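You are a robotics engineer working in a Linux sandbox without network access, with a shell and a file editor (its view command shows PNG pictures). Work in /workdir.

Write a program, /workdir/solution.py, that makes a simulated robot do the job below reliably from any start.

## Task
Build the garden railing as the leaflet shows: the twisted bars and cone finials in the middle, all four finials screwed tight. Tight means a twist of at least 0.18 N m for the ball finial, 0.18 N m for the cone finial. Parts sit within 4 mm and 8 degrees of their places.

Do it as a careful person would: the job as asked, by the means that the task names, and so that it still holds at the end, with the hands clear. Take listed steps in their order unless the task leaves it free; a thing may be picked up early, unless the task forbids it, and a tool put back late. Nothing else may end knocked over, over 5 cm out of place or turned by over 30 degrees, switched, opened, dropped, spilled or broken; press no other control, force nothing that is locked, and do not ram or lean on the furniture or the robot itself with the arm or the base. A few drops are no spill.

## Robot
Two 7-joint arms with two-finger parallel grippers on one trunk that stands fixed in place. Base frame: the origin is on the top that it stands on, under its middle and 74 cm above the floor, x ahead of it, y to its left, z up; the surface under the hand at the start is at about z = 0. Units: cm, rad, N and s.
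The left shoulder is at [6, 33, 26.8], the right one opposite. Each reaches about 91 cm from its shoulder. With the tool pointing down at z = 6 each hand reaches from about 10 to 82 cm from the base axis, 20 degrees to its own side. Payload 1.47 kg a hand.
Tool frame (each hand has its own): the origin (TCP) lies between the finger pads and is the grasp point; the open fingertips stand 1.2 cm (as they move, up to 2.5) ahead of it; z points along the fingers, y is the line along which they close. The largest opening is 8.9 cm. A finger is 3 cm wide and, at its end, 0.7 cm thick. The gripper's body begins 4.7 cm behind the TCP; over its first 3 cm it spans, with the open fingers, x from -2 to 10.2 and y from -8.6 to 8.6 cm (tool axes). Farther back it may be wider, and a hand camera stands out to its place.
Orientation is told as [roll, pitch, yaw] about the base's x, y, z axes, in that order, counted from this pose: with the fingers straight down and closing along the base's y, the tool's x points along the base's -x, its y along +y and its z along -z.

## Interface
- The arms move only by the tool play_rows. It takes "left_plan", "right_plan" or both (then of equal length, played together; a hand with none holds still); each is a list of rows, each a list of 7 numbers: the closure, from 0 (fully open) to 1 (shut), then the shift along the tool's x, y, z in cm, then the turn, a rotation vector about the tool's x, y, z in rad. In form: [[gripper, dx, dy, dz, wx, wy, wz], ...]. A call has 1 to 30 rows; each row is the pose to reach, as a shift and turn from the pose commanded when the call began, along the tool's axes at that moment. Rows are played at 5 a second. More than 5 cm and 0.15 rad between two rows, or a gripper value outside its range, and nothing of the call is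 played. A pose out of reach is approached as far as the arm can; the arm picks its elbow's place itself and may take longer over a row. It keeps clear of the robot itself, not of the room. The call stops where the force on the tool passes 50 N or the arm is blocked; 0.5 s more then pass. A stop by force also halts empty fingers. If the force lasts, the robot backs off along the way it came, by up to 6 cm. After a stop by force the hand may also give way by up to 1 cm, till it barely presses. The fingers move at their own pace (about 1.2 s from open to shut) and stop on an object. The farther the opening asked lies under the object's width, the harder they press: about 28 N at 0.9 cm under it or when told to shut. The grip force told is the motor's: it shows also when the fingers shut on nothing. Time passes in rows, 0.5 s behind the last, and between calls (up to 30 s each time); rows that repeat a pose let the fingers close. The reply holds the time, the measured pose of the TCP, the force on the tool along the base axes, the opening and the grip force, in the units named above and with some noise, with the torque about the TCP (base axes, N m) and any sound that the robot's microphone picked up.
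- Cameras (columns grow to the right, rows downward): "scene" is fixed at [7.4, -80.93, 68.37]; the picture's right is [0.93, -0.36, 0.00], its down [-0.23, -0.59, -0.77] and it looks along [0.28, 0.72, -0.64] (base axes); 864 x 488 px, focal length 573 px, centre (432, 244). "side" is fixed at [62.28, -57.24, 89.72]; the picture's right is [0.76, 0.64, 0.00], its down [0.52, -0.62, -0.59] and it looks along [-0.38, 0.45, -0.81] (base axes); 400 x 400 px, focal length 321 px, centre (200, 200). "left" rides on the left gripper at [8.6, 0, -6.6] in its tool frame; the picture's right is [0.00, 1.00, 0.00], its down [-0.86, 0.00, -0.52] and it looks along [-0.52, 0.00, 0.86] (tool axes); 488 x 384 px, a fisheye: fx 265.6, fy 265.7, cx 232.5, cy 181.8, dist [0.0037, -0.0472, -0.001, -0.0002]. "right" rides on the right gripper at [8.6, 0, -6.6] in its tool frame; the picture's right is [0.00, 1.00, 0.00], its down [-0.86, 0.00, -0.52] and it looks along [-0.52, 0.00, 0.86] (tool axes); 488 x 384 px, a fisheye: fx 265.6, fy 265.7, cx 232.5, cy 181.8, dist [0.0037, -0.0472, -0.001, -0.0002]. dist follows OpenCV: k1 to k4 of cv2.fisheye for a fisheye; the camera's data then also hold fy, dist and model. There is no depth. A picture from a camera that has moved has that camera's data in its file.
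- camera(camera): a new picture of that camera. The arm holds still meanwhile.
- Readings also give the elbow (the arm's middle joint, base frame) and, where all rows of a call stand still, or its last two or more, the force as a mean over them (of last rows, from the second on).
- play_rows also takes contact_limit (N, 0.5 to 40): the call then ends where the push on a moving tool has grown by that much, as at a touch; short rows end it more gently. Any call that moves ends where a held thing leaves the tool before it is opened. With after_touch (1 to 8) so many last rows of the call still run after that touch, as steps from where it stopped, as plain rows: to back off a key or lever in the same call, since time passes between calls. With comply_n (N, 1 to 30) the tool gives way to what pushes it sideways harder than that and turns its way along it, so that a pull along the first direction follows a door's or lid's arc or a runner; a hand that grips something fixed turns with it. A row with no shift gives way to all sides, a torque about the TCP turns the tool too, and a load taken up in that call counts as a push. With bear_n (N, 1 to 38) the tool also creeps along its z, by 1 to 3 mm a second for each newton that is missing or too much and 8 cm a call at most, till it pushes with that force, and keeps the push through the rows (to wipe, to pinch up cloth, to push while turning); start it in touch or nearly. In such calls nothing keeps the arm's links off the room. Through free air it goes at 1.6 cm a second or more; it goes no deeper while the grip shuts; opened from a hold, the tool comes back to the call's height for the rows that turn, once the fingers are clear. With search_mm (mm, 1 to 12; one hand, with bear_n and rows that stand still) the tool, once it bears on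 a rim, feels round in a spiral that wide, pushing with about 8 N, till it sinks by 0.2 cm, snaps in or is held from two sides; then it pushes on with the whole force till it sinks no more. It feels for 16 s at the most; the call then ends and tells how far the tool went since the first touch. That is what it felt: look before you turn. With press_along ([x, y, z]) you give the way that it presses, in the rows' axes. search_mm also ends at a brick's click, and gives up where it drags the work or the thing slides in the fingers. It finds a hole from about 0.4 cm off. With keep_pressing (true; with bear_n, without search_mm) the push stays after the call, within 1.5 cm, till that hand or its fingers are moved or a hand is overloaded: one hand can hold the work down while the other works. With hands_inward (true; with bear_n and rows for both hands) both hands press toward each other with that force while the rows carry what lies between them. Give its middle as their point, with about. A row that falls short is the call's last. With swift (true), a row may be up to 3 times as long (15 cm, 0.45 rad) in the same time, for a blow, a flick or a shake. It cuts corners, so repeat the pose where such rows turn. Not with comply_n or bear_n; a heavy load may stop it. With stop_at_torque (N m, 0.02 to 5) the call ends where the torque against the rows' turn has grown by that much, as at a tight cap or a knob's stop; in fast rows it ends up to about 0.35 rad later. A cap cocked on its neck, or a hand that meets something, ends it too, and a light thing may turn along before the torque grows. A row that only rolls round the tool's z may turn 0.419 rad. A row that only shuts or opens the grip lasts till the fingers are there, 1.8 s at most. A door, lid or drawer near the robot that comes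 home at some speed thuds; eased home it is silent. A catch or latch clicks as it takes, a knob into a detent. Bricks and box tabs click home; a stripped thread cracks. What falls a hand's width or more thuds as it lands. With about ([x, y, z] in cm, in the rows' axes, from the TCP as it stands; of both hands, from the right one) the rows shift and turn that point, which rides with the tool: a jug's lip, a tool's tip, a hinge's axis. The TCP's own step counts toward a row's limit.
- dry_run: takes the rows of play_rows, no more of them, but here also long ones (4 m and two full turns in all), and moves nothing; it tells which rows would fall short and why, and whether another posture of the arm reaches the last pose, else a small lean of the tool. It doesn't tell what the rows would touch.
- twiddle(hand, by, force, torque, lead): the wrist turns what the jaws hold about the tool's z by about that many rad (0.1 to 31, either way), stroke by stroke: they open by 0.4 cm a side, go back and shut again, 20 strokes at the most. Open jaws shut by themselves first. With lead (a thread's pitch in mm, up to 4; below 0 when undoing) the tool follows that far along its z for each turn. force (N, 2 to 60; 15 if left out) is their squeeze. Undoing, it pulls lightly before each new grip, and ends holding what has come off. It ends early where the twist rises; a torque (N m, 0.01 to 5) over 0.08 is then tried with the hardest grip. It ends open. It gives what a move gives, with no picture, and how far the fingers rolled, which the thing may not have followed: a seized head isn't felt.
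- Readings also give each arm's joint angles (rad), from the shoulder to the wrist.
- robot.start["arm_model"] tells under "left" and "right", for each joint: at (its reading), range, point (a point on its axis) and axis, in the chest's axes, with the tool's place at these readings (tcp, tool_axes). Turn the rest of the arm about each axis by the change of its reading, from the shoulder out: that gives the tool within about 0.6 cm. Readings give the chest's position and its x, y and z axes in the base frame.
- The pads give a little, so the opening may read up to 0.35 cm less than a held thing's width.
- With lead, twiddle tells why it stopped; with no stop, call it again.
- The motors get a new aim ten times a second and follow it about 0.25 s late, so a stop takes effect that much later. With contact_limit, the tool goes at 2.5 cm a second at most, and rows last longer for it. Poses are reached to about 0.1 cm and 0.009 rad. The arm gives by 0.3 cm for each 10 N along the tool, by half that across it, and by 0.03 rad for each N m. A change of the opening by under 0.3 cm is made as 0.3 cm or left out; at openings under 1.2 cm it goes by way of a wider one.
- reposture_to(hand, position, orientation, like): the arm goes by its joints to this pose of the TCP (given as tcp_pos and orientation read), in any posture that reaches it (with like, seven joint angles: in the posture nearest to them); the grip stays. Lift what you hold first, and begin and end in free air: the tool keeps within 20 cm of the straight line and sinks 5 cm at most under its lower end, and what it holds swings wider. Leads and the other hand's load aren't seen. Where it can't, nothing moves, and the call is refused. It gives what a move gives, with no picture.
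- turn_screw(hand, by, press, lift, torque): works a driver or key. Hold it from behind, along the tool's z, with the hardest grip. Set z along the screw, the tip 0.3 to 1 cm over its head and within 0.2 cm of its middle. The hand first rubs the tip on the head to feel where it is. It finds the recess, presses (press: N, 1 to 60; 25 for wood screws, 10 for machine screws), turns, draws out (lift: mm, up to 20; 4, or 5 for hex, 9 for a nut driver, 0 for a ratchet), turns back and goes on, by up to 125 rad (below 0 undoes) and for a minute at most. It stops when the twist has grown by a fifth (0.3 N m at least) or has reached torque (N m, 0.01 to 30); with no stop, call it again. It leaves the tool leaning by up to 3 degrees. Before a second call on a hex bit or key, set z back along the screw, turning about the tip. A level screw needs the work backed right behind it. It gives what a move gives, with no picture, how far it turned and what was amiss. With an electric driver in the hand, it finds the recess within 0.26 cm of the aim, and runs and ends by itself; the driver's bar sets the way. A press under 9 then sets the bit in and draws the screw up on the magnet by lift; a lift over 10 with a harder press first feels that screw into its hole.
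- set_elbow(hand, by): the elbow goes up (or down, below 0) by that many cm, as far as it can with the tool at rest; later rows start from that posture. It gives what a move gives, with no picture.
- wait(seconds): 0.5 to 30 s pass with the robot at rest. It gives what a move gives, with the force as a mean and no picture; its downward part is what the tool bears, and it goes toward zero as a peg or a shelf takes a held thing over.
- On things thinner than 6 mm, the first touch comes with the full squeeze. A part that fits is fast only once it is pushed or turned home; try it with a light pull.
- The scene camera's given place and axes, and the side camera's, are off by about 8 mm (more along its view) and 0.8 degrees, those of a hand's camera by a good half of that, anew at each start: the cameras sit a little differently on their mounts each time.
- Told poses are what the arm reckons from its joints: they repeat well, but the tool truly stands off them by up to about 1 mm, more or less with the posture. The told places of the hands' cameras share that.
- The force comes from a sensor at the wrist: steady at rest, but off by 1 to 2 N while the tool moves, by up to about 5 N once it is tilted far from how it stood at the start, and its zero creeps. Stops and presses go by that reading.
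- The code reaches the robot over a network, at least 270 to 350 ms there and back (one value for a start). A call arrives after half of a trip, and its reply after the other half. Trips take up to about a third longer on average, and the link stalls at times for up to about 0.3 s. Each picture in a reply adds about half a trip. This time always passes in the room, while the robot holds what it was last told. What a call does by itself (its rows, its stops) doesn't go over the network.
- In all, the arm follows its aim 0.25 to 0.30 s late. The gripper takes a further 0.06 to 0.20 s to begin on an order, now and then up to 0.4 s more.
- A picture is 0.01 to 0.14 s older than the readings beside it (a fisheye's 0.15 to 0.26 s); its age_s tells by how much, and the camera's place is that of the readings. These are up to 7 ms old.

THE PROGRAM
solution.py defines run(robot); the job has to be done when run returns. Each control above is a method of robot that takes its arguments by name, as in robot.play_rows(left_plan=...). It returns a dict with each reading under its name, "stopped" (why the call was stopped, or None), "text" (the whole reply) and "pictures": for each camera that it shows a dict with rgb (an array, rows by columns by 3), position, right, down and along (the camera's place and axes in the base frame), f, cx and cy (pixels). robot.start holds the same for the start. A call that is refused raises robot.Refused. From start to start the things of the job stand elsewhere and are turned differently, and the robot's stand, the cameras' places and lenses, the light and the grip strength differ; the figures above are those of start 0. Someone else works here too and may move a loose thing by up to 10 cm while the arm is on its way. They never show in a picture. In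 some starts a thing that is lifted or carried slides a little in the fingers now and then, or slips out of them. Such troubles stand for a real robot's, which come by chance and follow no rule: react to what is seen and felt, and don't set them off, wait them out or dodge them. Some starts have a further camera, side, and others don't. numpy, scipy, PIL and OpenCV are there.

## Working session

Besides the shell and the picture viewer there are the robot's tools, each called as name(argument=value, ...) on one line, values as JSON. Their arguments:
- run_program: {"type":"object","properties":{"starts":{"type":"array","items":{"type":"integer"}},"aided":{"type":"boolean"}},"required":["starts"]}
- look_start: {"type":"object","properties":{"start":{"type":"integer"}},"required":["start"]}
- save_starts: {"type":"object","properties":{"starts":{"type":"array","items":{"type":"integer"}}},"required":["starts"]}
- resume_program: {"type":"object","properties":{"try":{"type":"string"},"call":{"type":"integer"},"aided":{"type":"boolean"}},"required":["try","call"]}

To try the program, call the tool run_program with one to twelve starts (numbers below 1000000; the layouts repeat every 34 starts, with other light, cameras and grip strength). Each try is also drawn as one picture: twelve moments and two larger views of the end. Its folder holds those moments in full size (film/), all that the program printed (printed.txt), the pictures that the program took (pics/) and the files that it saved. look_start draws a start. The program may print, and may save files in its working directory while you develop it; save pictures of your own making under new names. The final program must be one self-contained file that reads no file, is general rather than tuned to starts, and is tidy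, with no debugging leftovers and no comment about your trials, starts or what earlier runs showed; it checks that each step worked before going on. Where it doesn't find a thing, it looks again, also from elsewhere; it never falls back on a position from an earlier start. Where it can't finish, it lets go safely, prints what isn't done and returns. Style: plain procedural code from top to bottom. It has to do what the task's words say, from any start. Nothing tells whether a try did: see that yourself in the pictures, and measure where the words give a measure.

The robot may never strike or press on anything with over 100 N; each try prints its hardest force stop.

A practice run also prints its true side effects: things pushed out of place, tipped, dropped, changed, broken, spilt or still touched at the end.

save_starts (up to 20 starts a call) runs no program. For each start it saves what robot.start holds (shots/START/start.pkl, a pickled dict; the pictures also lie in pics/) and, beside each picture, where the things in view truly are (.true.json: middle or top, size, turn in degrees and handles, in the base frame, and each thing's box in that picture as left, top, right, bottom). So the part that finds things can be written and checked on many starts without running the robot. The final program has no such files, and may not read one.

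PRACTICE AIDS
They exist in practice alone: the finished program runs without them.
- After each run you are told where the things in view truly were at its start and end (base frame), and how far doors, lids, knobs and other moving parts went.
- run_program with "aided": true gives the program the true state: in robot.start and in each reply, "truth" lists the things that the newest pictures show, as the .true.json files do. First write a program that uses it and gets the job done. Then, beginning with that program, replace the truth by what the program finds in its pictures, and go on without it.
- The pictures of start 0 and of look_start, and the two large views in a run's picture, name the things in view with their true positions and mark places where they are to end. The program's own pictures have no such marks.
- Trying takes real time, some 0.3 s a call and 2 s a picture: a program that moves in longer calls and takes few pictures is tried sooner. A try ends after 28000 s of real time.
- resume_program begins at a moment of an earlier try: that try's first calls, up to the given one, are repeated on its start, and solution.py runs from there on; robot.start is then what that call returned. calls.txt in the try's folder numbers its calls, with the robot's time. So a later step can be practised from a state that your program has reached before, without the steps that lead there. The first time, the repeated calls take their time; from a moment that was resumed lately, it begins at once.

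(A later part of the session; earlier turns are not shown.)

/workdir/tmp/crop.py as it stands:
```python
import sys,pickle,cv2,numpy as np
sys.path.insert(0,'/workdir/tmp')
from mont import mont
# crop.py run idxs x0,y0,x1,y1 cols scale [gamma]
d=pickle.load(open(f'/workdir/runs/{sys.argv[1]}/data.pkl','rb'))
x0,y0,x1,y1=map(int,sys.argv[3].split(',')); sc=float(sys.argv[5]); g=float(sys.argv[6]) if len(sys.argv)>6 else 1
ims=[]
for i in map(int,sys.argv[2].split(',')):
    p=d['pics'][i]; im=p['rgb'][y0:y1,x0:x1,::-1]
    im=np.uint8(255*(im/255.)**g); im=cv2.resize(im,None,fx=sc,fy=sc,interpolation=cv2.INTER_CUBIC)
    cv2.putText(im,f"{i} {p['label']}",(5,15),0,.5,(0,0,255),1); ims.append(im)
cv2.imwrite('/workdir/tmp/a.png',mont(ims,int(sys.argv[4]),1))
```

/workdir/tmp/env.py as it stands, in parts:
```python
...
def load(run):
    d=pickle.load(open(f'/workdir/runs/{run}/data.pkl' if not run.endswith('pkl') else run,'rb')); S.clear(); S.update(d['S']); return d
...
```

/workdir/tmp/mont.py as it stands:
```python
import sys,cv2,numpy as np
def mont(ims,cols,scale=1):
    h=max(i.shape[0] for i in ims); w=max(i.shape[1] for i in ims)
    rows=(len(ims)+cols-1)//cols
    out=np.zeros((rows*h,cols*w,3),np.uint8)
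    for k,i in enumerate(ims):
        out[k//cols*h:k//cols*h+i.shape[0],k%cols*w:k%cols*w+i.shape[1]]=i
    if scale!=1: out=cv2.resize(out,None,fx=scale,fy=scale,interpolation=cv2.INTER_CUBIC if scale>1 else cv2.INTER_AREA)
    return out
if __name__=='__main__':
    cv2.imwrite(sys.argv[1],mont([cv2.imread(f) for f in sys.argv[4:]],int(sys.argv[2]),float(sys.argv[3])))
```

run_program(starts=[0,31,32], aided=true)

```text
start 0: the program ran to its end; ended at 1251 s after 508 calls; force stops 0; side effects: none; picture: runs/010_start0/film.png
truly, at the start (base frame, cm): foot rail middle [28.2, 1.2, 2.3], turned -176.0 degrees; plain bar middle [41.8, 36.2, 10.3], turned -91.0 degrees; copper knuckle middle [11.6, -16.2, 1.5], turned 59.0 degrees; twisted bar middle [41.9, 41.2, 10.3], turned -91.0 degrees; copper knuckle middle [22.9, -14.6, 1.5], turned 48.0 degrees; twisted bar middle [41.7, 31.2, 10.3], turned -91.0 degrees; copper knuckle middle [25.4, -43.0, 1.5], turned -121.0 degrees; plain bar middle [41.6, 26.2, 10.3], turned -91.0 degrees; copper knuckle middle [17.1, -10.9, 1.5], turned 127.0 degrees; straight rail middle [38.4, -28.4, 1.6], turned -91.0 degrees; scrolled rail middle [50.2, -27.6, 1.6], turned 77.0 degrees; ball finial middle [41.1, 14.2, 1.2], turned 62.0 degrees; cone finial middle [32.8, 38.0, 1.2], turned -18.0 degrees; cone finial middle [16.7, 23.8, 1.2], turned 96.0 degrees; ball finial middle [26.9, 43.5, 1.2], turned -36.0 degrees; bar block middle [41.8, 33.7, 2.0], turned -91.0 degrees
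truly, at the end (base frame, cm): foot rail middle [28.2, 1.2, 2.3], turned -176.0 degrees; plain bar middle [16.7, 4.0, 4.2], turned 94.0 degrees; copper knuckle middle [24.2, 0.9, 17.0], turned 155.0 degrees; twisted bar middle [24.2, 0.9, 10.7], turned 96.0 degrees; copper knuckle middle [40.2, 2.4, 17.0], turned 125.0 degrees; twisted bar middle [36.1, 3.8, 3.2], turned 18.0 degrees; copper knuckle middle [16.1, 0.2, 17.0], turned 133.0 degrees; plain bar middle [40.2, 2.2, 10.7], turned 94.0 degrees; copper knuckle middle [32.3, 1.5, 17.0], turned -145.0 degrees; straight rail middle [28.2, 1.3, 15.1], turned -175.0 degrees; scrolled rail middle [28.2, 1.3, 20.1], turned -175.0 degrees; ball finial middle [41.1, 14.2, 1.2], turned 62.0 degrees; cone finial middle [31.8, 1.2, 22.1], turned -113.0 degrees; cone finial middle [24.2, 0.9, 22.0], turned -13.0 degrees; ball finial middle [26.9, 43.5, 1.2], turned -36.0 degrees; bar block middle [41.7, 33.7, 2.0], turned -91.0 degrees
, -0.01, 0.02] gap 3.84 0.0  ['fingers rolled: 9.407', 'strokes: 5']
[935 #457] T [31.9, 1.0, 22.1] [19.3, 24.8] -115.0 0
[976 #458] tw [31.82, 1.57, 23.73] [-0.01, 0.036, 1.772] F [-0.2, -0.1, 0.2] T [0.01, -0.03, 0.01] gap 3.89 0.0  ['fingers rolled: 9.407', 'strokes: 5']
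[976 #459] T [31.9, 1.3, 22.1] [19.3, 24.8] 66.0 0
[1017 #460] tw [31.73, 1.41, 24.02] [-0.016, 0.037, 1.786] F [0.1, -0.4, 0.2] T [0.04, 0.01, 0.02] gap 3.89 0.1  ['fingers rolled: 9.407', 'strokes: 5']
[1017 #461] T [31.8, 1.0, 22.1] [19.3, 24.8] -114.0 0
[1020 #464] PLAN cone 4.0 [('left', np.float64(6.9))]
[1031 #471] refit cone [ 0.011 -0.061  0.   ] 0.87
[1033 #473] refit cone [ 0.04  -0.006  0.   ] 0.77
[1038 #475] grip [42.06, 55.92, 3.73] [0.0, 0.0, -0.524] F [-0.2, -0.3, 0.6] T [0.03, -0.06, 0.02] gap 2.68 27.6  []
[1052 #485] held cone [-0.233  0.007  0.244 -0.001 -0.018  0.   ] 0.84
[1052 #485] seat [ 0.031 -0.145  0.   ] 0.51
[1052 #485] pin [-0.017  0.144 -0.003] 0.56
[1056 #488] over [-0.005  0.018]
[1059 #490] in 0.03 [24.19, 1.03, 23.77] [0.0, 0.019, 1.646] F [0.4, -0.1, -1.1] T [0.05, -0.01, 0.01] gap 2.68 27.7 stopped in row 6 (left hand): the force on the tool changed  []
[1059 #491] T [20.0, 25.5] 4.0 0
[1100 #492] tw [24.28, 1.02, 23.64] [0.002, 0.03, 1.672] F [0.0, 0.0, 0.1] T [-0.02, -0.01, 0.01] gap 3.96 0.1  ['fingers rolled: 9.407', 'strokes: 5']
[1100 #493] T [24.2, 0.9, 22.6] [19.9, 25.4] -174.0 0
[1141 #494] tw [24.3, 1.03, 23.4] [0.007, 0.032, 1.689] F [-0.1, 0.1, 0.1] T [-0.04, -0.03, 0.03] gap 3.96 0.0  ['fingers rolled: 9.407', 'strokes: 5']
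[1141 #495] T [24.2, 0.9, 22.4] [19.7, 25.2] 8.0 0
[1182 #496] tw [24.22, 1.19, 23.26] [0.016, 0.035, 1.712] F [-0.3, -0.1, 0.2] T [0.0, -0.06, 0.02] gap 3.96 0.0  ['fingers rolled: 9.407', 'strokes: 5']
[1182 #497] T [24.2, 0.9, 22.2] [19.5, 25.0] -170.0 0
[1224 #498] tw [24.28, 1.22, 23.1] [0.039, 0.033, 1.737] F [-0.4, 0.0, 0.3] T [-0.01, -0.07, 0.03] gap 4.04 0.0  ['fingers rolled: 9.407', 'strokes: 5']
[1224 #499] T [24.2, 0.9, 22.0] [19.3, 24.8] 14.0 0
[1239 #500] tw [24.15, 1.25, 23.1] [0.047, 0.019, 2.105] F [-0.3, 0.2, 0.0] T [-0.05, -0.06, 0.03] gap 4.04 0.1 the twist at the wrist rose to the torque asked for ['fingers rolled: 0.541', 'strokes: 2', 'stopped: the twist at the wrist rose to the torque asked for']
[1239 #501] T [24.2, 0.9, 22.0] [19.3, 24.8] -13.0 0
[1250 #508] settle [0.66, 0.58, 0.2, 0.22, 0.31, 0.36, 0.37, 0.28, 0.45, 0.65, 0.63, 0.82]
[1250 #508] STUCK no plan stand
real time 1602 cpu 19

start 31: the program ran to its end; ended at 397 s after 254 calls; force stops 0; side effects: none; picture: runs/010_start31/film.png
truly, at the start (base frame, cm): foot rail middle [24.9, 8.5, 2.3], turned 4.0 degrees; plain bar middle [41.2, 32.4, 10.3], turned -79.0 degrees; copper knuckle middle [10.6, -17.0, 1.5], turned 113.0 degrees; twisted bar middle [40.2, 37.3, 10.3], turned -79.0 degrees; copper knuckle middle [12.5, -5.8, 1.5], turned -26.0 degrees; twisted bar middle [42.2, 27.5, 10.3], turned -79.0 degrees; copper knuckle middle [53.0, -23.6, 1.5], turned 113.0 degrees; plain bar middle [43.2, 22.6, 10.3], turned -79.0 degrees; copper knuckle middle [26.4, -40.5, 1.5], turned 111.0 degrees; straight rail middle [26.8, -17.9, 1.6], turned -112.0 degrees; scrolled rail middle [32.8, -20.3, 2.8], turned -112.0 degrees; ball finial middle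 [10.9, 23.8, 1.2], turned -111.0 degrees; cone finial middle [18.4, 39.6, 1.2], turned 164.0 degrees; cone finial middle [27.7, 25.7, 1.2], turned 5.0 degrees; ball finial middle [17.5, 32.5, 2.0], turned -78.0 degrees; railing leaflet middle [59.7, 2.9, 13.3], turned -87.0 degrees
truly, at the end (base frame, cm): foot rail middle [24.9, 8.5, 2.3], turned 4.0 degrees; plain bar middle [36.9, 9.4, 10.7], turned 94.0 degrees; copper knuckle middle [10.6, -17.0, 1.5], turned 113.0 degrees; twisted bar middle [28.9, 8.8, 10.7], turned 94.0 degrees; copper knuckle middle [12.9, 7.7, 17.0], turned -146.0 degrees; twisted bar middle [20.9, 8.2, 10.7], turned -86.0 degrees; copper knuckle middle [53.0, -23.6, 1.5], turned 113.0 degrees; plain bar middle [12.9, 7.7, 10.7], turned 4.0 degrees; copper knuckle middle [26.4, -40.5, 1.5], turned 111.0 degrees; straight rail middle [25.0, 8.5, 15.1], turned 4.0 degrees; scrolled rail middle [32.8, -20.3, 2.8], turned -112.0 degrees; ball finial middle [10.9, 23.8, 1.2], turned -111.0 degrees; cone finial middle [18.4, 39.6, 1.2], turned 164.0 degrees; cone finial middle [27.7, 25.7, 1.2], turned 5.0 degrees; ball finial middle [17.5, 32.5, 2.0], turned -78.0 degrees
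d
[383 #233] option failed [ 10.6  -17.    11.08] 2.3624732010308294
[383 #233] PLAN knuckle -4.0 [('left', np.float64(6.0))]
[387 #235] refused it found no way there; nothing moved
[387 #235] option failed [ 10.6  -17.    11.08] 2.3624732010392715
[387 #236] refused it found no way there; nothing moved
[387 #236] option failed [ 10.6  -17.    11.08] 2.3624732010326936
[387 #237] refused it found no way there; nothing moved
[387 #237] option failed [ 10.6  -17.    11.08] 2.3624732010326706
[387 #238] refused it found no way there; nothing moved
[387 #238] option failed [ 10.6  -17.    11.08] 2.3624732010313454
[387 #239] refused it found no way there; nothing moved
[387 #239] option failed [ 10.6  -17.    11.08] 2.3624732010308764
[387 #240] refused it found no way there; nothing moved
[387 #240] option failed [ 10.6  -17.    11.08] 2.3624732010308294
[387 #240] PLAN knuckle -4.0 [('left', np.float64(6.0))]
[390 #242] refused it found no way there; nothing moved
[390 #242] option failed [ 10.6  -17.    11.08] 2.3624732010392715
[390 #243] refused it found no way there; nothing moved
[390 #243] option failed [ 10.6  -17.    11.08] 2.3624732010326936
[390 #244] refused it found no way there; nothing moved
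[390 #244] option failed [ 10.6  -17.    11.08] 2.3624732010326706
[390 #245] refused it found no way there; nothing moved
[390 #245] option failed [ 10.6  -17.    11.08] 2.3624732010313454
[390 #246] refused it found no way there; nothing moved
[390 #246] option failed [ 10.6  -17.    11.08] 2.3624732010308764
[390 #247] refused it found no way there; nothing moved
[390 #247] option failed [ 10.6  -17.    11.08] 2.3624732010308294
[390 #247] PLAN knuckle -4.0 [('left', np.float64(6.0))]
[394 #249] refused it found no way there; nothing moved
[394 #249] option failed [ 10.6  -17.    11.08] 2.3624732010392715
[394 #250] refused it found no way there; nothing moved
[394 #250] option failed [ 10.6  -17.    11.08] 2.3624732010326936
[394 #251] refused it found no way there; nothing moved
[394 #251] option failed [ 10.6  -17.    11.08] 2.3624732010326706
[394 #252] refused it found no way there; nothing moved
[394 #252] option failed [ 10.6  -17.    11.08] 2.3624732010313454
[394 #253] refused it found no way there; nothing moved
[394 #253] option failed [ 10.6  -17.    11.08] 2.3624732010308764
[394 #254] refused it found no way there; nothing moved
[394 #254] option failed [ 10.6  -17.    11.08] 2.3624732010308294
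[394 #254] STUCK attempts
real time 404 cpu 9

start 32: the program ran to its end; ended at 569 s after 329 calls; force stops 0; side effects: none; picture: runs/010_start32/film.png
truly, at the start (base frame, cm): foot rail middle [27.0, 5.0, 2.3], turned -95.0 degrees; plain bar middle [41.1, 39.5, 10.3], turned -86.0 degrees; copper knuckle middle [22.9, -38.7, 1.5], turned 155.0 degrees; twisted bar middle [40.7, 44.5, 10.3], turned -86.0 degrees; copper knuckle middle [39.6, -6.3, 1.5], turned -112.0 degrees; twisted bar middle [41.4, 34.5, 10.3], turned -86.0 degrees; copper knuckle middle [15.9, -22.0, 1.5], turned 31.0 degrees; plain bar middle [41.8, 29.5, 10.3], turned -86.0 degrees; copper knuckle middle [7.8, -7.0, 1.5], turned 95.0 degrees; straight rail middle [41.7, -26.2, 1.6], turned -85.0 degrees; scrolled rail middle [30.7, -37.6, 1.6], turned -93.0 degrees; ball finial middle [32.8, 29.5, 2.0], turned -112.0 degrees; cone finial middle [19.5, 47.9, 1.2], turned -99.0 degrees; cone finial middle [16.2, 26.7, 2.8], turned -99.0 degrees; ball finial middle [18.7, 38.0, 2.0], turned -92.0 degrees; railing leaflet middle [58.6, 12.0, 13.3], turned -88.0 degrees
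truly, at the end (base frame, cm): foot rail middle [27.0, 5.0, 2.3], turned -95.0 degrees; plain bar middle [26.0, -6.9, 10.7], turned -5.0 degrees; copper knuckle middle [22.9, -38.7, 1.5], turned 155.0 degrees; twisted bar middle [26.6, 1.1, 10.7], turned -5.0 degrees; copper knuckle middle [28.0, 17.1, 17.0], turned 25.0 degrees; twisted bar middle [27.3, 9.0, 10.7], turned 175.0 degrees; copper knuckle middle [15.9, -22.0, 1.5], turned 31.0 degrees; plain bar middle [28.0, 17.0, 10.7], turned 85.0 degrees; copper knuckle middle [27.3, 8.9, 17.0], turned 25.0 degrees; straight rail middle [27.0, 5.0, 15.1], turned -95.0 degrees; scrolled rail middle [30.7, -37.6, 1.6], turned -93.0 degrees; ball finial middle [32.8, 29.5, 2.0], turned -112.0 degrees; cone finial middle [19.5, 47.9, 1.2], turned -99.0 degrees; cone finial middle [16.2, 26.7, 2.8], turned -99.0 degrees; ball finial middle [18.7, 38.0, 2.0], turned -92.0 degrees; rail rest middle [44.9, -25.9, 0.6], turned -85.0 degrees
-0.6, -0.7, 0.1] T [0.08, -0.08, -0.03] gap 2.65 28.0  []
[382 #245] held knuckle [ 0.051  0.057  0.061 -0.001  0.01  -0.   ] 0.89
[382 #245] held knuckle [ 0.176  0.056  0.004 -0.     0.001  0.   ] 0.73
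[382 #245] seat [-0.    -0.066  0.   ] 0.66
[382 #245] pin [ 0.036 -0.044 -0.012] 0.82
[386 #248] over [ 0.001 -0.012]
[391 #250] in -0.92 [27.25, 8.4, 22.34] [0.0, -0.3, 1.485] F [-0.4, 1.4, 0.1] T [-0.16, -0.05, -0.02] gap 2.65 27.9  []
[395 #251] down 0.06 [27.25, 8.39, 18.52] [0.0, -0.3, 1.485] F [-0.3, 1.4, 1.3] T [-0.12, -0.02, -0.01] gap 2.65 28.4 stopped in row 18 (left hand): the force on the tool changed []
[398 #254] PLAN knuckle 4.0 [('left', np.float64(6.1))]
[404 #257] option failed [ 15.9  -22.    11.08] 2.362473201043317
[412 #260] option failed [ 15.9  -22.    11.08] 2.3624732010353147
[422 #263] option failed [ 15.9  -22.    11.08] 2.3624732010330667
[430 #266] option failed [ 15.9  -22.    11.08] 2.3624732010330627
[434 #269] option failed [ 15.9  -22.    11.08] 2.3624732010325142
[442 #272] option failed [ 15.9  -22.    11.08] 1.2352598190307615
[442 #272] PLAN knuckle 4.0 [('left', np.float64(6.1))]
[447 #276] option failed [ 15.9  -22.    11.08] 2.362473201043317
[455 #279] option failed [ 15.9  -22.    11.08] 2.3624732010353147
[465 #282] option failed [ 15.9  -22.    11.08] 2.3624732010330667
[474 #285] option failed [ 15.9  -22.    11.08] 2.3624732010330627
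[478 #288] option failed [ 15.9  -22.    11.08] 2.3624732010325142
[484 #291] option failed [ 15.9  -22.    11.08] 1.2352598190307615
[484 #291] PLAN knuckle 4.0 [('left', np.float64(6.1))]
[489 #295] option failed [ 15.9  -22.    11.08] 2.362473201043317
[497 #298] option failed [ 15.9  -22.    11.08] 2.3624732010353147
[507 #301] option failed [ 15.9  -22.    11.08] 2.3624732010330667
[516 #304] option failed [ 15.9  -22.    11.08] 2.3624732010330627
[520 #307] option failed [ 15.9  -22.    11.08] 2.3624732010325142
[526 #310] option failed [ 15.9  -22.    11.08] 1.2352598190307615
[526 #310] PLAN knuckle 4.0 [('left', np.float64(6.1))]
[532 #314] option failed [ 15.9  -22.    11.08] 2.362473201043317
[540 #317] option failed [ 15.9  -22.    11.08] 2.3624732010353147
[550 #320] option failed [ 15.9  -22.    11.08] 2.3624732010330667
[558 #323] option failed [ 15.9  -22.    11.08] 2.3624732010330627
[562 #326] option failed [ 15.9  -22.    11.08] 2.3624732010325142
[568 #329] option failed [ 15.9  -22.    11.08] 1.2352598190307615
[568 #329] STUCK attempts
real time 548 cpu 12
```

```bash
cd /workdir; cat > tmp/log.sh <<'EOF'
#!/bin/bash
# log.sh run from to
sed -n "$2,$3p" /workdir/runs/$1/printed.txt | sed -E 's/stopped in row ([0-9]+) \([a-z ]+\): the force on the tool changed/STOP\1/; s/ \[\]$//; s/np.float64//g; s/ T \[[^]]*\]//; s/  +/ /g' | cut -c1-${4:-170}
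EOF
chmod +x tmp/log.sh; tmp/log.sh 010_start0 1 125
```

```text
[29 #19] cal right 6 [ 0.005 -0.017 0.005 0.169 -0.348 -0.026 -0.001 0.003 0.006] 0.9190056134723336 [28.194 1.216 0. ] -175.71107449629253
[60 #38] cal left 6 [ 0.023 0.102 0.002 0.3 0.389 -0.62 0.006 0.008 0.003] 0.901984126984127 [28.178 1.113 0. ] -175.58945365255337
[60 #38] PLAN twisted -4.0 [('left', (7.4))]
[69 #43] refit twisted [0.018 0.004 0. ] 0.88
[71 #45] refit twisted [ 0.07 0.215 -0. ] 0.94
[76 #47] grip [41.73, 31.2, 16.91] [-0.004, -0.012, 1.566] F [0.2, -0.1, 0.3] gap 0.79 27.2 
[94 #58] held twisted [-0.051 -0.024 0.175 -0.005 0.032 -0.118] 0.65
[94 #58] held twisted [-0.017 -0.026 0. -0.005 0.022 -0.123] 0.66
[94 #58] seat [0.005 0.025 0. ] 0.99
[99 #61] over [-0.112 -0.074]
[102 #63] in 0.24 [32.06, 1.36, 20.94] [-0.023, -0.019, -1.372] F [-4.6, -1.2, 1.2] gap 1.0 27.8 STOP7 
[119 #65] search 0.24 [31.86, 1.23, 20.94] [-0.025, -0.023, -1.388] F [-4.1, -1.5, 2.1] gap 0.96 27.8 ['the left tool went since the first touch: [-0.21, -0.12, 0.01]']
[119 #65] at [ 0.193 -0.806]
[128 #73] held twisted [-0.197 0.014 -0.004 -0.007 -0.011 -0.246] 0.27
[128 #73] held twisted [-0.212 0.008 -0. -0.008 -0.008 -0.292] 0.28
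[128 #73] seat [-0.004 -0.022 0. ] 0.94
[133 #76] over [ 0.157 -0.581]
[136 #78] in 0.50 [32.07, 1.07, 21.2] [-0.018, -0.01, -1.075] F [-3.3, -1.3, -1.1] gap 0.89 27.7 STOP4 
[150 #80] search -2.12 [32.24, 1.2, 18.44] [0.15, -0.051, -1.091] F [0.0, 0.1, -1.4] gap 0.79 28.3 stopped in row 3 (left hand): it sank and bears again, or is ['the left
[150 #80] at [-0.342 2.205]
[151 #81] down 1.26 [32.23, 1.14, 18.42] [0.15, -0.05, -1.089] F [-0.1, -0.1, -1.5] gap 0.79 27.5 STOP3 
[155 #84] PLAN twisted 4.0 [('left', (7.1))]
[162 #89] refit twisted [-0.004 0.073 0. ] 0.79
[164 #91] refit twisted [-0.053 0.035 0. ] 0.86
[168 #93] grip [41.84, 41.16, 16.89] [0.002, 0.005, -1.588] F [0.4, 0.0, 0.3] gap 0.79 27.9 
[184 #104] held twisted [-0.322 -0.014 0.12 0.003 -0.022 -0.052] 0.88
[184 #104] held twisted [-0.121 -0.028 0.001 0.004 -0.011 -0.072] 0.86
[184 #104] seat [-0.005 -0.011 -0. ] 0.9
[188 #107] over [-0.032 0.022]
[193 #109] in -0.91 [24.17, 0.94, 19.8] [-0.002, 0.014, 1.721] F [0.3, 0.1, -1.1] gap 0.79 27.8 
[197 #110] down 0.09 [24.2, 0.9, 17.4] [-0.002, 0.014, 1.721] F [0.3, 0.0, -0.3] gap 0.79 27.8 STOP12
[200 #113] PLAN plain -12.0 [('left', (7.1))]
[206 #118] refit plain [ 0.012 -0.159 0.001] 0.89
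[208 #120] refit plain [ 0.065 -0.065 0.001] 0.79
[213 #122] grip [41.67, 26.37, 16.88] [0.002, 0.026, 1.555] F [0.1, 0.1, 0.4] gap 0.79 28.5 
[228 #133] held plain [ 0.03 -0.009 0.021 0. -0.023 0.008] 0.95
[228 #133] held plain [ 0.081 0. -0.001 0.001 -0.022 0.062] 0.94
[228 #133] seat [ 0.007 0.012 -0. ] 0.94
[233 #136] over [-0.005 -0.055]
[237 #138] in -0.18 [40.15, 2.15, 20.53] [-0.004, 0.023, -1.553] F [0.9, 0.2, -1.2] gap 0.79 27.7 STOP12
[243 #140] search -3.42 [40.21, 2.12, 17.29] [-0.005, 0.038, -1.548] F [0.0, -0.1, -1.0] gap 0.79 28.0 stopped in row 3 (left hand): it sank and bears again, or is ['the 
[243 #140] at [-0.23 0.028]
[245 #141] down -0.00 [40.25, 2.06, 17.31] [-0.005, 0.038, -1.548] F [-0.1, 0.0, -1.1] gap 0.79 27.4 STOP2 
[248 #144] PLAN plain 12.0 [('left', (7.1))]
[255 #149] refit plain [-0.011 0.084 0. ] 0.82
[257 #151] refit plain [0.038 0.071 0.001] 0.93
[262 #153] grip [41.72, 35.92, 16.93] [0.002, 0.026, -1.592] F [0.2, 0.1, 0.6] gap 0.79 28.2 
[275 #164] held plain [-0.14 -0.008 0. 0.001 0.029 -0.038] 0.91
[275 #164] held plain [ 0.057 -0.018 0. 0. -0.009 0.024] 0.8
[275 #164] seat [-0.016 -0.06 -0. ] 0.82
[280 #167] over [-0.147 -0.064]
[283 #169] in 0.25 [16.37, 0.0, 20.96] [-0.012, 0.01, 1.634] F [5.0, 1.2, -0.7] gap 1.03 28.0 STOP9 
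[301 #171] search 0.27 [16.18, 0.23, 20.98] [0.007, 0.019, 1.6] F [4.3, 0.3, 3.2] gap 1.12 28.2 ['the left tool went since the first touch: [-0.06, 0.21, 0.03]']
[301 #171] at [-0.041 0.147]
[310 #179] held plain [-0.285 0.036 0.044 0.001 0.029 -0.055] 0.65
[310 #179] held plain [-0.232 0.042 0. 0.001 0.031 -0.045] 0.64
[310 #179] seat [ 0.001 -0.012 -0. ] 0.88
[315 #182] over [-0.077 -0.02 ]
[320 #184] in -0.87 [16.23, 0.35, 19.84] [-0.007, -0.018, 1.679] F [-0.1, 0.1, -1.2] gap 0.79 28.4 
[322 #185] down 1.39 [16.29, 0.26, 18.7] [-0.005, -0.023, 1.677] F [0.7, 0.1, -1.6] gap 0.79 27.4 STOP8 
[326 #188] PLAN straight 0.0 [('left', (6.8)), ('right', (6.3))]
[334 #193] refit straight [-0.028 -0.157 0. ] 0.61
[336 #195] refit straight [ 0.011 -0.101 0. ] 0.54
[341 #197] grip [38.35, -28.63, 3.44] [-0.002, 0.002, -1.59] F [0.4, -0.2, 0.4] gap 2.4 27.6 
[356 #208] held straight [-0.149 0.034 0.17 0. 0. 0.001] 0.55
[356 #208] held straight [-0.034 0.032 0.002 -0.002 -0.01 -0.003] 0.42
[356 #208] seat [-0.002 0.056 -0. ] 0.57
[356 #208] pin [-0.036 0.007 -0. ] 0.27
[360 #211] over [0.009 0.02 ]
[365 #213] in -0.91 [28.1, 1.21, 21.58] [0.002, 0.009, -3.063] F [0.0, -0.2, -3.7] gap 2.4 28.0 
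[370 #214] down 0.08 [28.13, 1.16, 16.97] [0.004, 0.003, -3.063] F [-0.1, -0.1, -2.8] gap 2.4 27.9 STOP21
[374 #217] PLAN knuckle -12.0 [('left', (6.1)), ('right', (4.6))]
[380 #222] refit knuckle [-0.033 -0.026 -0. ] 0.91
[382 #224] refit knuckle [-0.015 -0.008 -0. ] 0.86
[387 #226] grip [22.86, -14.63, 3.05] [-0.004, 0.0, 1.883] F [0.0, -0.1, 0.8] gap 2.64 27.8 
[402 #237] held knuckle [ 0.19 0.033 -0.094 0.001 0.025 -0. ] 0.8
[402 #237] held knuckle [ 0.109 0.032 0. 0.003 0. -0. ] 0.66
[402 #237] seat [-0.012 -0.015 0. ] 0.66
[402 #237] pin [ 0.008 -0.006 -0.006] 0.69
[407 #240] over [ 0.03 -0. ]
[412 #242] in -0.92 [40.23, 2.09, 22.36] [-0.003, -0.002, -3.067] F [-0.2, -0.1, -0.5] gap 2.64 28.1 
[417 #243] down 0.07 [40.29, 2.04, 18.55] [-0.003, -0.002, -3.067] F [-0.5, 0.4, 0.8] gap 2.64 27.7 STOP18
[420 #246] PLAN knuckle -4.0 [('left', (6.0)), ('right', (4.5))]
[427 #251] refit knuckle [ 0.02 -0.059 -0. ] 0.96
[429 #253] refit knuckle [ 0.028 0.026 -0. ] 0.9
[433 #255] grip [17.16, -10.9, 3.1] [0.002, -0.002, 1.693] F [0.2, 0.2, 0.3] gap 2.64 27.8 
[448 #266] held knuckle [ 0.195 0.029 -0.149 -0. 0.04 0. ] 0.76
[448 #266] held knuckle [ 0.087 0.022 -0.001 -0. 0.001 -0. ] 0.73
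[448 #266] seat [-0.002 0.046 0. ] 0.72
[448 #266] pin [0.104 0.017 0.002] 0.26
[452 #269] over [0.039 0.014]
[457 #271] in -0.86 [32.26, 1.43, 22.42] [0.002, 0.0, -3.067] F [0.0, -0.3, -0.4] gap 2.64 28.0 
[462 #272] down 0.12 [32.32, 1.35, 18.6] [0.002, 0.0, -3.067] F [-0.3, 0.0, 0.6] gap 2.64 28.1 STOP18
[465 #275] PLAN knuckle 4.0 [('left', (5.8))]
[467 #277] refused it found no way there; nothing moved
[467 #277] option failed [ 11.6 -16.2 11.08] 1.3869297027587892
[472 #281] refit knuckle [-0.019 0.063 -0. ] 0.96
[474 #283] refit knuckle [-0.016 -0.065 -0. ] 0.83
[479 #285] grip [11.58, -16.2, 3.1] [0.002, 0.003, 1.553] F [-0.3, 0.1, 0.6] gap 2.64 27.5 
[490 #294] held knuckle [ 0.327 0.029 -0.2 0.001 0.048 -0. ] 0.85
[490 #294] seat [-0.008 0.014 0. ] 0.7
[490 #294] pin [ 0.039 -0.009 0.003] 0.65
[495 #297] over [ 0.047 -0.012]
[500 #299] in -0.87 [24.6, 0.92, 22.59] [0.002, -0.049, -3.067] F [-0.5, -0.1, -0.4] gap 2.64 28.0 
[504 #300] down -0.02 [24.56, 0.86, 18.64] [0.002, -0.047, -3.067] F [-0.5, 0.0, 0.9] gap 2.64 28.0 STOP18
[507 #303] PLAN knuckle 12.0 [('right', (4.6))]
[517 #309] refit knuckle [ 0.017 0.042 -0. ] 0.77
[519 #311] refit knuckle [ 0.015 0.02 -0. ] 0.84
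[524 #313] grip [25.42, -42.87, 3.08] [0.0, 0.002, 2.075] F [-0.3, -0.5, 0.4] gap 2.64 27.6 
[540 #324] held knuckle [-0.038 0.046 0.033 0.002 0.015 -0. ] 0.83
[540 #324] held knuckle [ 0.02 0.042 0. -0.001 0.001 -0. ] 0.78
[540 #324] seat [-0.055 -0.12 0. ] 0.87
[540 #324] pin [ 0.004 0.02 -0. ] 0.3
[545 #327] over [-0.026 0.036]
[550 #329] in -0.87 [16.24, 0.3, 22.41] [0.0, 0.0, 0.07] F [-0.1, -0.3, -1.0] gap 2.59 28.2 
[555 #330] down 0.12 [16.28, 0.38, 18.6] [0.0, 0.0, 0.07] F [-0.7, -0.7, 1.1] gap 2.59 28.0 stopped in row 18 (right hand): the force on the tool change
[558 #333] PLAN scrolled 0.0 [('right', (6.6))]
[569 #339] refit scrolled [0.073 0.066 0. ] 0.69
[571 #341] refit scrolled [-0.023 0.037 0. ] 0.78
[576 #343] grip [50.22, -27.52, 2.64] [-0.004, 0.002, 1.339] F [-0.3, -0.3, 1.8] gap 2.4 28.3 
[591 #354] held scrolled [-0.094 0.038 0.12 0. 0.001 -0.005] 0.45
[591 #354] held scrolled [-0.008 0.028 0.004 0.002 -0.006 -0.009] 0.38
[591 #354] seat [-0.09 0.057 0. ] 0.52
[591 #354] pin [-0.008 -0.05 -0.003] 0.39
[595 #357] over [-0.008 0.032]
```

```bash
cd /workdir; tmp/log.sh 010_start0 126 160 200; echo; tmp/log.sh 010_start31 1 60 | grep -v -e refit -e PLAN -e grip -e seat; echo;  tmp/log.sh 010_start32 1 62 | grep -v -e refit -e PLAN -e grip -e seat
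```

```text
[598 #359] in 0.05 [28.32, 1.18, 22.87] [0.004, 0.003, -3.066] F [-0.5, -0.5, -4.6] gap 2.4 28.0 STOP8
[605 #361] search -1.69 [28.23, 1.45, 21.13] [0.008, 0.003, -3.061] F [-0.6, -0.9, -3.6] gap 2.4 27.6 stopped in row 3 (right hand): it sank and bears again, or i ['the right tool went since the first
[605 #361] at [ 0.091 -0.251]
[606 #362] down 0.12 [28.25, 1.55, 21.14] [0.007, 0.003, -3.059] F [-0.8, -0.4, -4.6] gap 2.4 27.7 STOP3
[618 #369] settle [0.88, 0.84, 0.31, 0.34, 0.3, 0.48, 0.45, 0.39, 0.27, 0.27, 0.37, 0.83]
[628 #376] refit cone [-0.167 -0.016 -0. ] 0.79
[629 #378] refit cone [-0.047 -0.052 -0. ] 0.6
[634 #380] grip [16.57, 23.7, 3.04] [0.0, -0.562, -3.035] F [-0.5, 0.2, 0.6] gap 2.68 28.1 
[649 #388] stand -0.11 [43.41, 55.26, 2.46] [-0.007, 1.122, -0.532] F [-0.3, -0.4, 0.3] gap 2.68 27.5 STOP14
[660 #395] settle [0.22, 0.26, 0.4, 0.35, 0.32, 0.21, 0.29, 0.41, 0.79, 0.8, 0.29, 0.19]
[669 #402] refit cone [ 0.057 0.019 -0. ] 0.81
[671 #404] refit cone [0.025 0.046 0. ] 0.65
[676 #406] grip [32.89, 37.98, 3.1] [0.005, -0.557, 1.274] F [-0.5, 0.1, 0.3] gap 2.68 28.1 
[690 #414] stand 0.16 [57.24, 37.39, 2.73] [0.0, 1.122, 2.095] F [0.0, -0.2, 0.5] gap 2.68 28.0 STOP12
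[695 #419] PLAN cone -4.0 [('left', (6.9))]
[706 #426] refit cone [ 0.144 -0.1 0. ] 0.7
[708 #428] refit cone [-0.053 -0.068 0. ] 0.56
[714 #430] grip [58.15, 35.81, 3.82] [-0.002, -0.002, -2.093] F [-0.4, -0.3, 0.2] gap 2.59 28.0 
[729 #441] held cone [-0.178 -0.039 0.144 -0.003 -0.017 0. ] 0.88
[729 #441] held cone [-0.028 -0.038 0.003 -0.001 0.002 -0. ] 0.78
[729 #441] seat [0.156 0.072 0. ] 0.74
[729 #441] pin [-0.068 -0.037 -0.001] 0.25
[734 #444] over [-0.009 0.025]
[739 #446] in -0.84 [32.21, 1.39, 23.14] [0.0, 0.0, -1.489] F [0.3, -0.2, 0.0] gap 2.59 27.6 
[739 #447] 64.0 0
[770 #448] tw [32.15, 1.41, 23.11] [0.004, 0.007, 1.677] F [-0.1, -0.6, -0.2] gap 3.89 0.0 ['fingers rolled: 9.407', 'strokes: 4']
[770 #449] [19.3, 24.8] -116.0 0
[812 #450] tw [31.97, 1.44, 23.11] [-0.002, 0.014, 1.698] F [-0.2, -0.4, 0.1] gap 3.84 0.0 ['fingers rolled: 9.407', 'strokes: 5']
[812 #451] [19.3, 24.8] 64.0 0
[853 #452] tw [32.04, 1.5, 23.22] [-0.009, 0.014, 1.719] F [0.0, -0.4, 0.2] gap 3.84 0.2 ['fingers rolled: 9.407', 'strokes: 5']
[853 #453] [19.3, 24.8] -117.0 0
[894 #454] tw [31.92, 1.51, 23.31] [-0.005, 0.019, 1.742] F [0.3, -0.2, 0.3] gap 3.84 0.1 ['fingers rolled: 9.407', 'strokes: 5']
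[894 #455] [19.3, 24.8] 64.0 0
[935 #456] tw [31.83, 1.52, 23.48] [-0.014, 0.024, 1.754] F [-0.1, 0.0, 0.3] gap 3.84 0.0 ['fingers rolled: 9.407', 'strokes: 5']
[935 #457] [19.3, 24.8] -115.0 0

[37 #23] cal right 6 [ 0.062 -0.029 0.004 0.378 -0.441 0.151 -0.002 0.007 -0.002] 0.8757039420756235 [24.964 8.475 0. ] 4.214617134865275
[71 #44] cal left 6 [-0.113 -0.004 -0.001 0.451 -0.047 1.422 -0.004 0.008 -0.001] 0.9441624365482234 [24.851 8.463 0. ] 4.134997859055
[103 #66] held twisted [-0.424 0.093 0.227 -0.003 -0.047 0.044] 0.87
[108 #69] over [0.001 0.079]
[111 #71] in 0.05 [20.95, 8.55, 20.51] [0.002, 0.047, 1.602] F [-0.1, 0.0, -1.3] gap 0.79 23.8 STOP7 
[119 #73] search -3.17 [20.94, 8.53, 17.29] [0.005, 0.039, 1.578] F [0.4, -0.5, -1.4] gap 0.79 23.8 stopped in row 3 (left hand): it sank and bears again, or is ['the lef
[119 #73] at [0.1 0.058]
[121 #74] down 0.24 [21.02, 8.49, 17.3] [0.007, 0.04, 1.58] F [0.2, 0.2, 0.3] gap 0.79 23.9 STOP3 
[154 #97] held twisted [-0.207 0.098 0.22 0. -0.017 -0.022] 0.85
[159 #100] over [-0.016 -0.025]
[164 #102] in -0.94 [28.9, 9.01, 19.55] [-0.002, 0.016, 1.665] F [0.0, 0.0, -1.4] gap 0.79 23.6 
[167 #103] down 0.21 [28.95, 8.95, 17.3] [0.0, 0.016, 1.665] F [0.2, 0.1, -1.5] gap 0.79 23.7 STOP12
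[200 #126] held plain [ 0.095 0.065 0.135 -0. -0.022 -0.082] 0.95
[200 #126] held plain [ 0.05 0.086 -0. -0.001 -0.029 -0.051] 0.91
[205 #129] over [ 0.003 -0.015]
[210 #131] in -0.84 [12.93, 7.6, 20.26] [0.0, -0.271, 1.695] F [0.1, 0.3, 0.1] gap 0.79 24.1 
[213 #132] down 0.46 [12.95, 7.64, 18.16] [0.0, -0.272, 1.696] F [0.1, 0.5, -1.7] gap 0.79 24.4 STOP11
[245 #155] held plain [ 0.017 0.077 0.017 -0. -0.007 -0.021] 0.95
[245 #155] held plain [ 0.059 0.075 0.001 -0. -0.005 -0.021] 0.95
[249 #158] over [-0.041 -0.003]
[254 #160] in -0.91 [36.88, 9.35, 19.8] [0.0, 0.007, 1.662] F [0.3, 0.4, -1.4] gap 0.79 24.4 
[257 #161] down 0.09 [36.83, 9.35, 17.4] [-0.002, 0.007, 1.662] F [0.8, 0.2, -1.5] gap 0.79 23.6 STOP12
[294 #184] held straight [-0.148 0.019 0.128 -0.007 0.003 -0.003] 0.0
[294 #184] held straight [-0.047 -0.01 0.004 -0.002 -0.006 0.001] 0.87
[294 #184] pin [-0.004 0.004 -0.026] 0.61
[299 #187] over [-0.026 -0.046]
[302 #189] in 0.02 [24.87, 8.46, 22.51] [0.002, 0.006, 0.066] F [0.2, 0.5, -1.9] gap 2.41 23.8 STOP9 
[320 #191] search -5.59 [25.14, 8.46, 16.89] [0.007, 0.063, 0.073] F [0.5, 0.4, -1.6] gap 2.41 23.1 stopped in row 3 (left hand): it sank and bears again, or is ['the lef
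[320 #191] at [ 0.112 -0.029]
[322 #192] down 0.01 [25.17, 8.41, 16.89] [0.007, 0.063, 0.072] F [0.1, 0.6, -2.3] gap 2.41 23.2 STOP2 
[359 #216] held knuckle [ 0.107 -0.074 0.005 0.003 0.018 -0. ] 0.9

[28 #19] cal right 6 [-0.057 0.003 0.001 0.195 0.147 0.159 -0.004 -0.005 -0.006] 0.8082996694821888 [27.008 5.056 0. ] -94.96949870976813
[61 #42] cal left 6 [ 0.115 -0.007 0.002 0.014 0.204 -0.078 0. -0. -0.002] 0.8432250839865622 [26.991 4.942 0. ] -94.84054096234418
[93 #64] held twisted [-0.024 -0.029 -0.169 -0.003 -0.024 0.076] 0.8
[93 #64] held twisted [-0.162 -0.036 -0. -0.003 -0.031 0.071] 0.81
[97 #67] over [-0.081 0.047]
[101 #69] in -0.17 [27.47, 8.93, 20.93] [0.002, 0.333, -0.152] F [-0.6, -0.8, -1.4] gap 0.8 28.7 STOP11
[106 #71] search -2.02 [27.51, 8.96, 19.08] [-0.002, 0.339, -0.18] F [-1.1, -1.1, -2.2] gap 0.8 27.6 stopped in row 3 (left hand): it sank and bears again, or is ['the le
[106 #71] at [-0.084 -0.013]
[108 #72] down 1.36 [27.51, 8.95, 19.06] [-0.002, 0.339, -0.18] F [-1.1, -1.0, -2.5] gap 0.8 28.3 STOP3 
[144 #95] held twisted [-0.284 0.022 0.257 -0.002 -0.027 -0.019] 0.87
[148 #98] over [-0.122 0.001]
[152 #100] in -0.55 [26.9, 0.97, 19.89] [0.002, 0.031, -0.066] F [0.0, -0.2, -2.4] gap 0.8 28.1 STOP15
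[156 #101] down 0.27 [26.89, 0.93, 17.31] [0.002, 0.031, -0.066] F [-0.1, 0.0, -1.5] gap 0.8 28.1 STOP13
[188 #124] held plain [ 0.059 0.07 -0.063 -0.002 -0.009 -0.138] 1.0
[188 #124] held plain [ 0.022 0.076 -0.001 -0.001 -0.01 -0.128] 0.94
[192 #127] over [0.014 0.047]
[195 #129] in 0.00 [27.91, 16.86, 21.11] [0.003, -0.291, -3.096] F [-0.8, -0.9, 0.7] gap 0.8 27.9 STOP8 
[210 #131] search -3.42 [27.88, 16.88, 17.69] [-0.003, -0.29, -3.103] F [-0.8, -1.1, -1.5] gap 0.8 27.5 stopped in row 3 (left hand): it sank and bears again, or is ['the
[210 #131] at [ 0.081 -0.021]
[211 #132] down -0.03 [27.9, 16.87, 17.68] [-0.002, -0.288, -3.104] F [-0.4, -1.2, -1.8] gap 0.8 27.3 STOP2 
[243 #155] held plain [ 0.148 0.087 -0.052 -0.003 -0.005 0.051] 0.96
[243 #155] held plain [ 0.048 0.092 -0.001 -0.002 -0.011 0.077] 0.95
[247 #158] over [0.008 0.095]
[251 #160] in -0.15 [25.96, -6.98, 20.56] [0.004, 0.012, -0.162] F [0.2, -0.6, -1.5] gap 0.8 28.0 STOP11
[258 #162] search -3.39 [25.84, -6.99, 17.32] [0.005, 0.024, -0.159] F [0.1, -0.6, -1.3] gap 0.8 27.5 stopped in row 3 (left hand): it sank and bears again, or is ['the l
[258 #162] at [-0.273 0.117]
[260 #163] down 0.02 [25.87, -7.03, 17.33] [0.007, 0.024, -0.159] F [0.0, -0.4, -1.7] gap 0.8 28.1 STOP2 
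[291 #186] held straight [ 0.072 0.059 0.057 -0.001 -0.002 -0.001] 0.94
[291 #186] held straight [ 0.11 0.058 0.008 -0.001 -0.005 -0.001] 0.93
[291 #186] pin [-0.026 -0.058 -0.033] 0.69
[295 #189] over [-0.01 -0.032]
[300 #191] in -0.94 [27.0, 4.81, 21.54] [0.0, 0.002, 1.483] F [0.0, -0.4, -3.9] gap 2.4 27.4 
[305 #192] down 0.14 [26.98, 4.81, 17.02] [0.002, 0.002, 1.483] F [0.1, -0.4, -2.5] gap 2.4 28.6 STOP21
```

```bash
cd /workdir; python3 tmp/crop.py 010_start0 13,14,15,16,17,18,19,20 160,70,320,310 4 2.4 0.6
```

```text
(no output)
```

View /workdir/tmp/a.png

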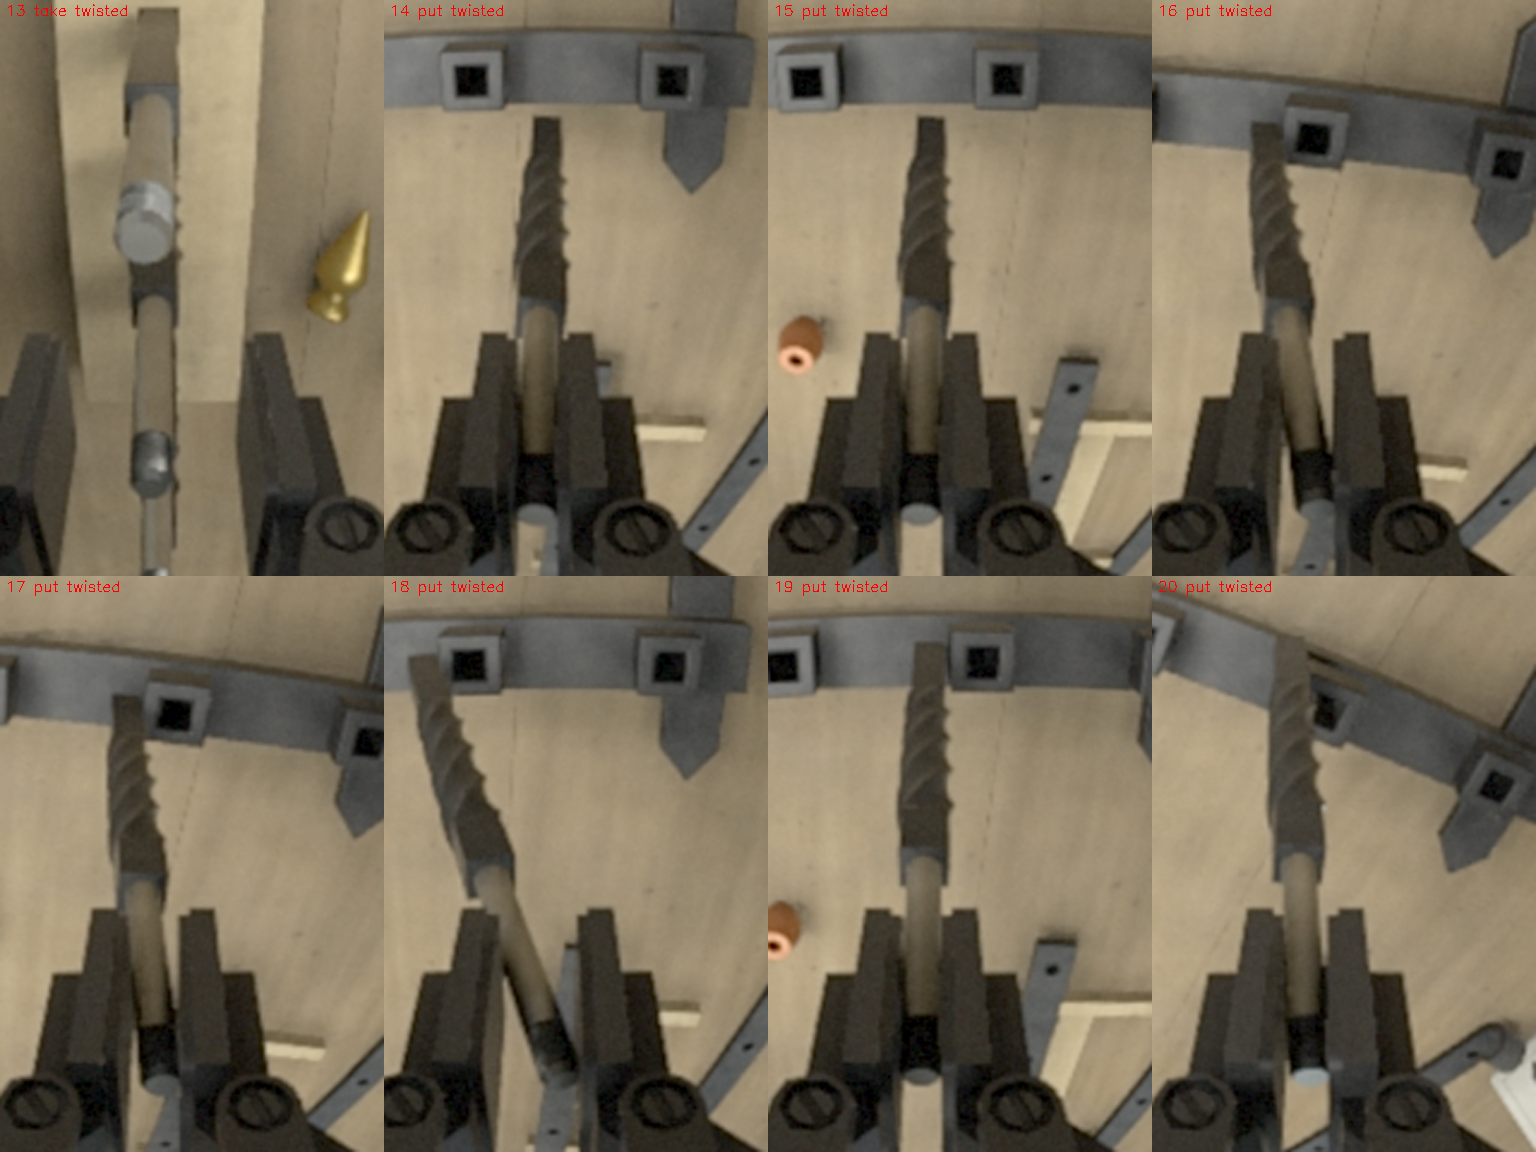

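```bash
cd /workdir; python3 - <<'EOF'
import pickle
d=pickle.load(open('runs/010_start0/data.pkl','rb'))
print([(i,p['label'][:8],p['call']) for i,p in enumerate(d['pics']) if 20<i<50])
for i in list(range(46,57))+list(range(152,163)):
    l=d['log'][i]
    if l['call']!='camera': print(i+1,l['call'],l.get('clock'),l.get('left_tcp_pos'),l.get('left_contact_force'),l.get('left_finger_gap'),l.get('left_finger_force'),[x for x in l['text'].split('\n') if not x.startswith(('clock','left','right','chest'))])
d=pickle.load(open('runs/010_start32/data.pkl','rb'))
for l in d['log'][254:263]:
    print(l['call'],l.get('left_tcp_pos'),[x for x in l.get('text','').split('\n') if not x.startswith(('clock','left_','right_','chest'))],l.get('refused'))
EOF
```

```text
[(21, 'put twis', 79), (22, 'put twis', 84), (23, 'take twi', 89), (24, 'take twi', 91), (25, 'put twis', 101), (26, 'put twis', 104), (27, 'put twis', 108), (28, 'put twis', 113), (29, 'take pla', 118), (30, 'take pla', 120), (31, 'put plai', 130), (32, 'put plai', 133), (33, 'put plai', 137), (34, 'put plai', 139), (35, 'put plai', 144), (36, 'take pla', 149), (37, 'take pla', 151), (38, 'put plai', 161), (39, 'put plai', 164), (40, 'put plai', 168), (41, 'put plai', 170), (42, 'put plai', 176), (43, 'put plai', 179), (44, 'put plai', 183), (45, 'put plai', 188), (46, 'take str', 193), (47, 'take str', 195), (48, 'put stra', 205), (49, 'put stra', 208)]
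47 play_rows 75.8 [41.73, 31.2, 16.91] [0.2, -0.1, 0.3] 0.79 27.2 []
48 play_rows 78.0 [41.68, 31.25, 21.91] [0.1, -0.1, -1.9] 0.79 27.9 []
49 play_rows 80.0 [41.7, 31.15, 39.94] [-0.4, -0.4, -1.7] 0.79 28.0 []
50 reposture_to 85.6 [35.33, -0.9, 39.98] [0.0, -0.1, -1.3] 0.79 27.7 []
51 play_rows 87.5 [35.35, -0.83, 22.04] [-0.1, 0.0, -1.3] 0.79 27.9 []
52 dry_run None None None None None ['every row is in reach']
53 play_rows 89.0 [35.34, -0.79, 22.03] [0.1, 0.0, -1.4] 0.79 28.2 []
54 wait 90.4 [35.34, -0.79, 22.03] [0.1, 0.0, -1.3] 0.79 27.7 []
56 play_rows 92.5 [29.36, -1.25, 21.98] [0.4, -0.2, -1.5] 0.79 28.1 []
57 wait 94.0 [29.36, -1.28, 22.01] [0.3, -0.3, -1.4] 0.79 27.8 []
153 play_rows 261.9 [41.72, 35.92, 16.93] [0.2, 0.1, 0.6] 0.79 28.2 []
154 play_rows 263.9 [41.71, 35.84, 21.92] [0.3, 0.1, -1.7] 0.79 27.9 []
155 play_rows 265.1 [41.68, 35.83, 24.0] [0.3, 0.1, -1.6] 0.79 28.1 []
156 reposture_to 268.0 [12.98, 2.4, 23.97] [0.1, 0.1, -1.3] 0.79 28.0 []
157 play_rows 269.1 [13.03, 2.38, 22.02] [0.1, 0.3, -1.5] 0.79 27.4 []
158 dry_run None None None None None ['every row is in reach']
159 play_rows 270.6 [13.03, 2.4, 22.02] [0.1, 0.2, -1.4] 0.79 27.8 []
160 wait 271.9 [13.03, 2.4, 22.02] [0.1, 0.2, -1.4] 0.79 28.1 []
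162 play_rows 274.0 [19.0, 2.93, 21.98] [-0.1, -0.1, -1.4] 0.79 27.9 []
163 wait 275.4 [18.99, 2.92, 21.99] [-0.2, -0.1, -1.4] 0.79 28.2 []
play_rows [27.26, 8.34, 29.17] ["left joints allow a turn about the tool's z of: [2.443, -4.538]"] None
reposture_to [15.82, -22.07, 27.97] [] None
play_rows [15.91, -22.03, 27.51] ['left hand out of reach, approached as far as the arm can: row 1 (row 1: the arm would meet the other arm; short by 3.0 cm and 0.0 rad)', "left joints allow a turn about the tool's z of: [0.698, 0.0]"] None
play_rows [15.28, -18.46, 40.02] ["left joints allow a turn about the tool's z of: [2.967, -3.142]"] None
reposture_to [15.28, -18.63, 39.99] [] None
play_rows [15.78, -21.41, 16.33] ['left hand out of reach, approached as far as the arm can: row 7 (row 7: the arm would meet the other arm; short by 1.7 cm and 0.0 rad)', "left joints allow a turn about the tool's z of: [0.0, -0.175]"] None
play_rows [14.57, -15.0, 44.04] ["left joints allow a turn about the tool's z of: [5.585, -0.524]"] None
reposture_to [14.61, -15.1, 43.95] [] None
play_rows [15.3, -18.58, 27.2] ['left hand out of reach, approached as far as the arm can: row 5 (row 5: the arm would meet the other arm; short by 1.6 cm and 0.0 rad)', "left joints allow a turn about the tool's z of: [1.222, 0.0]"] None
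```

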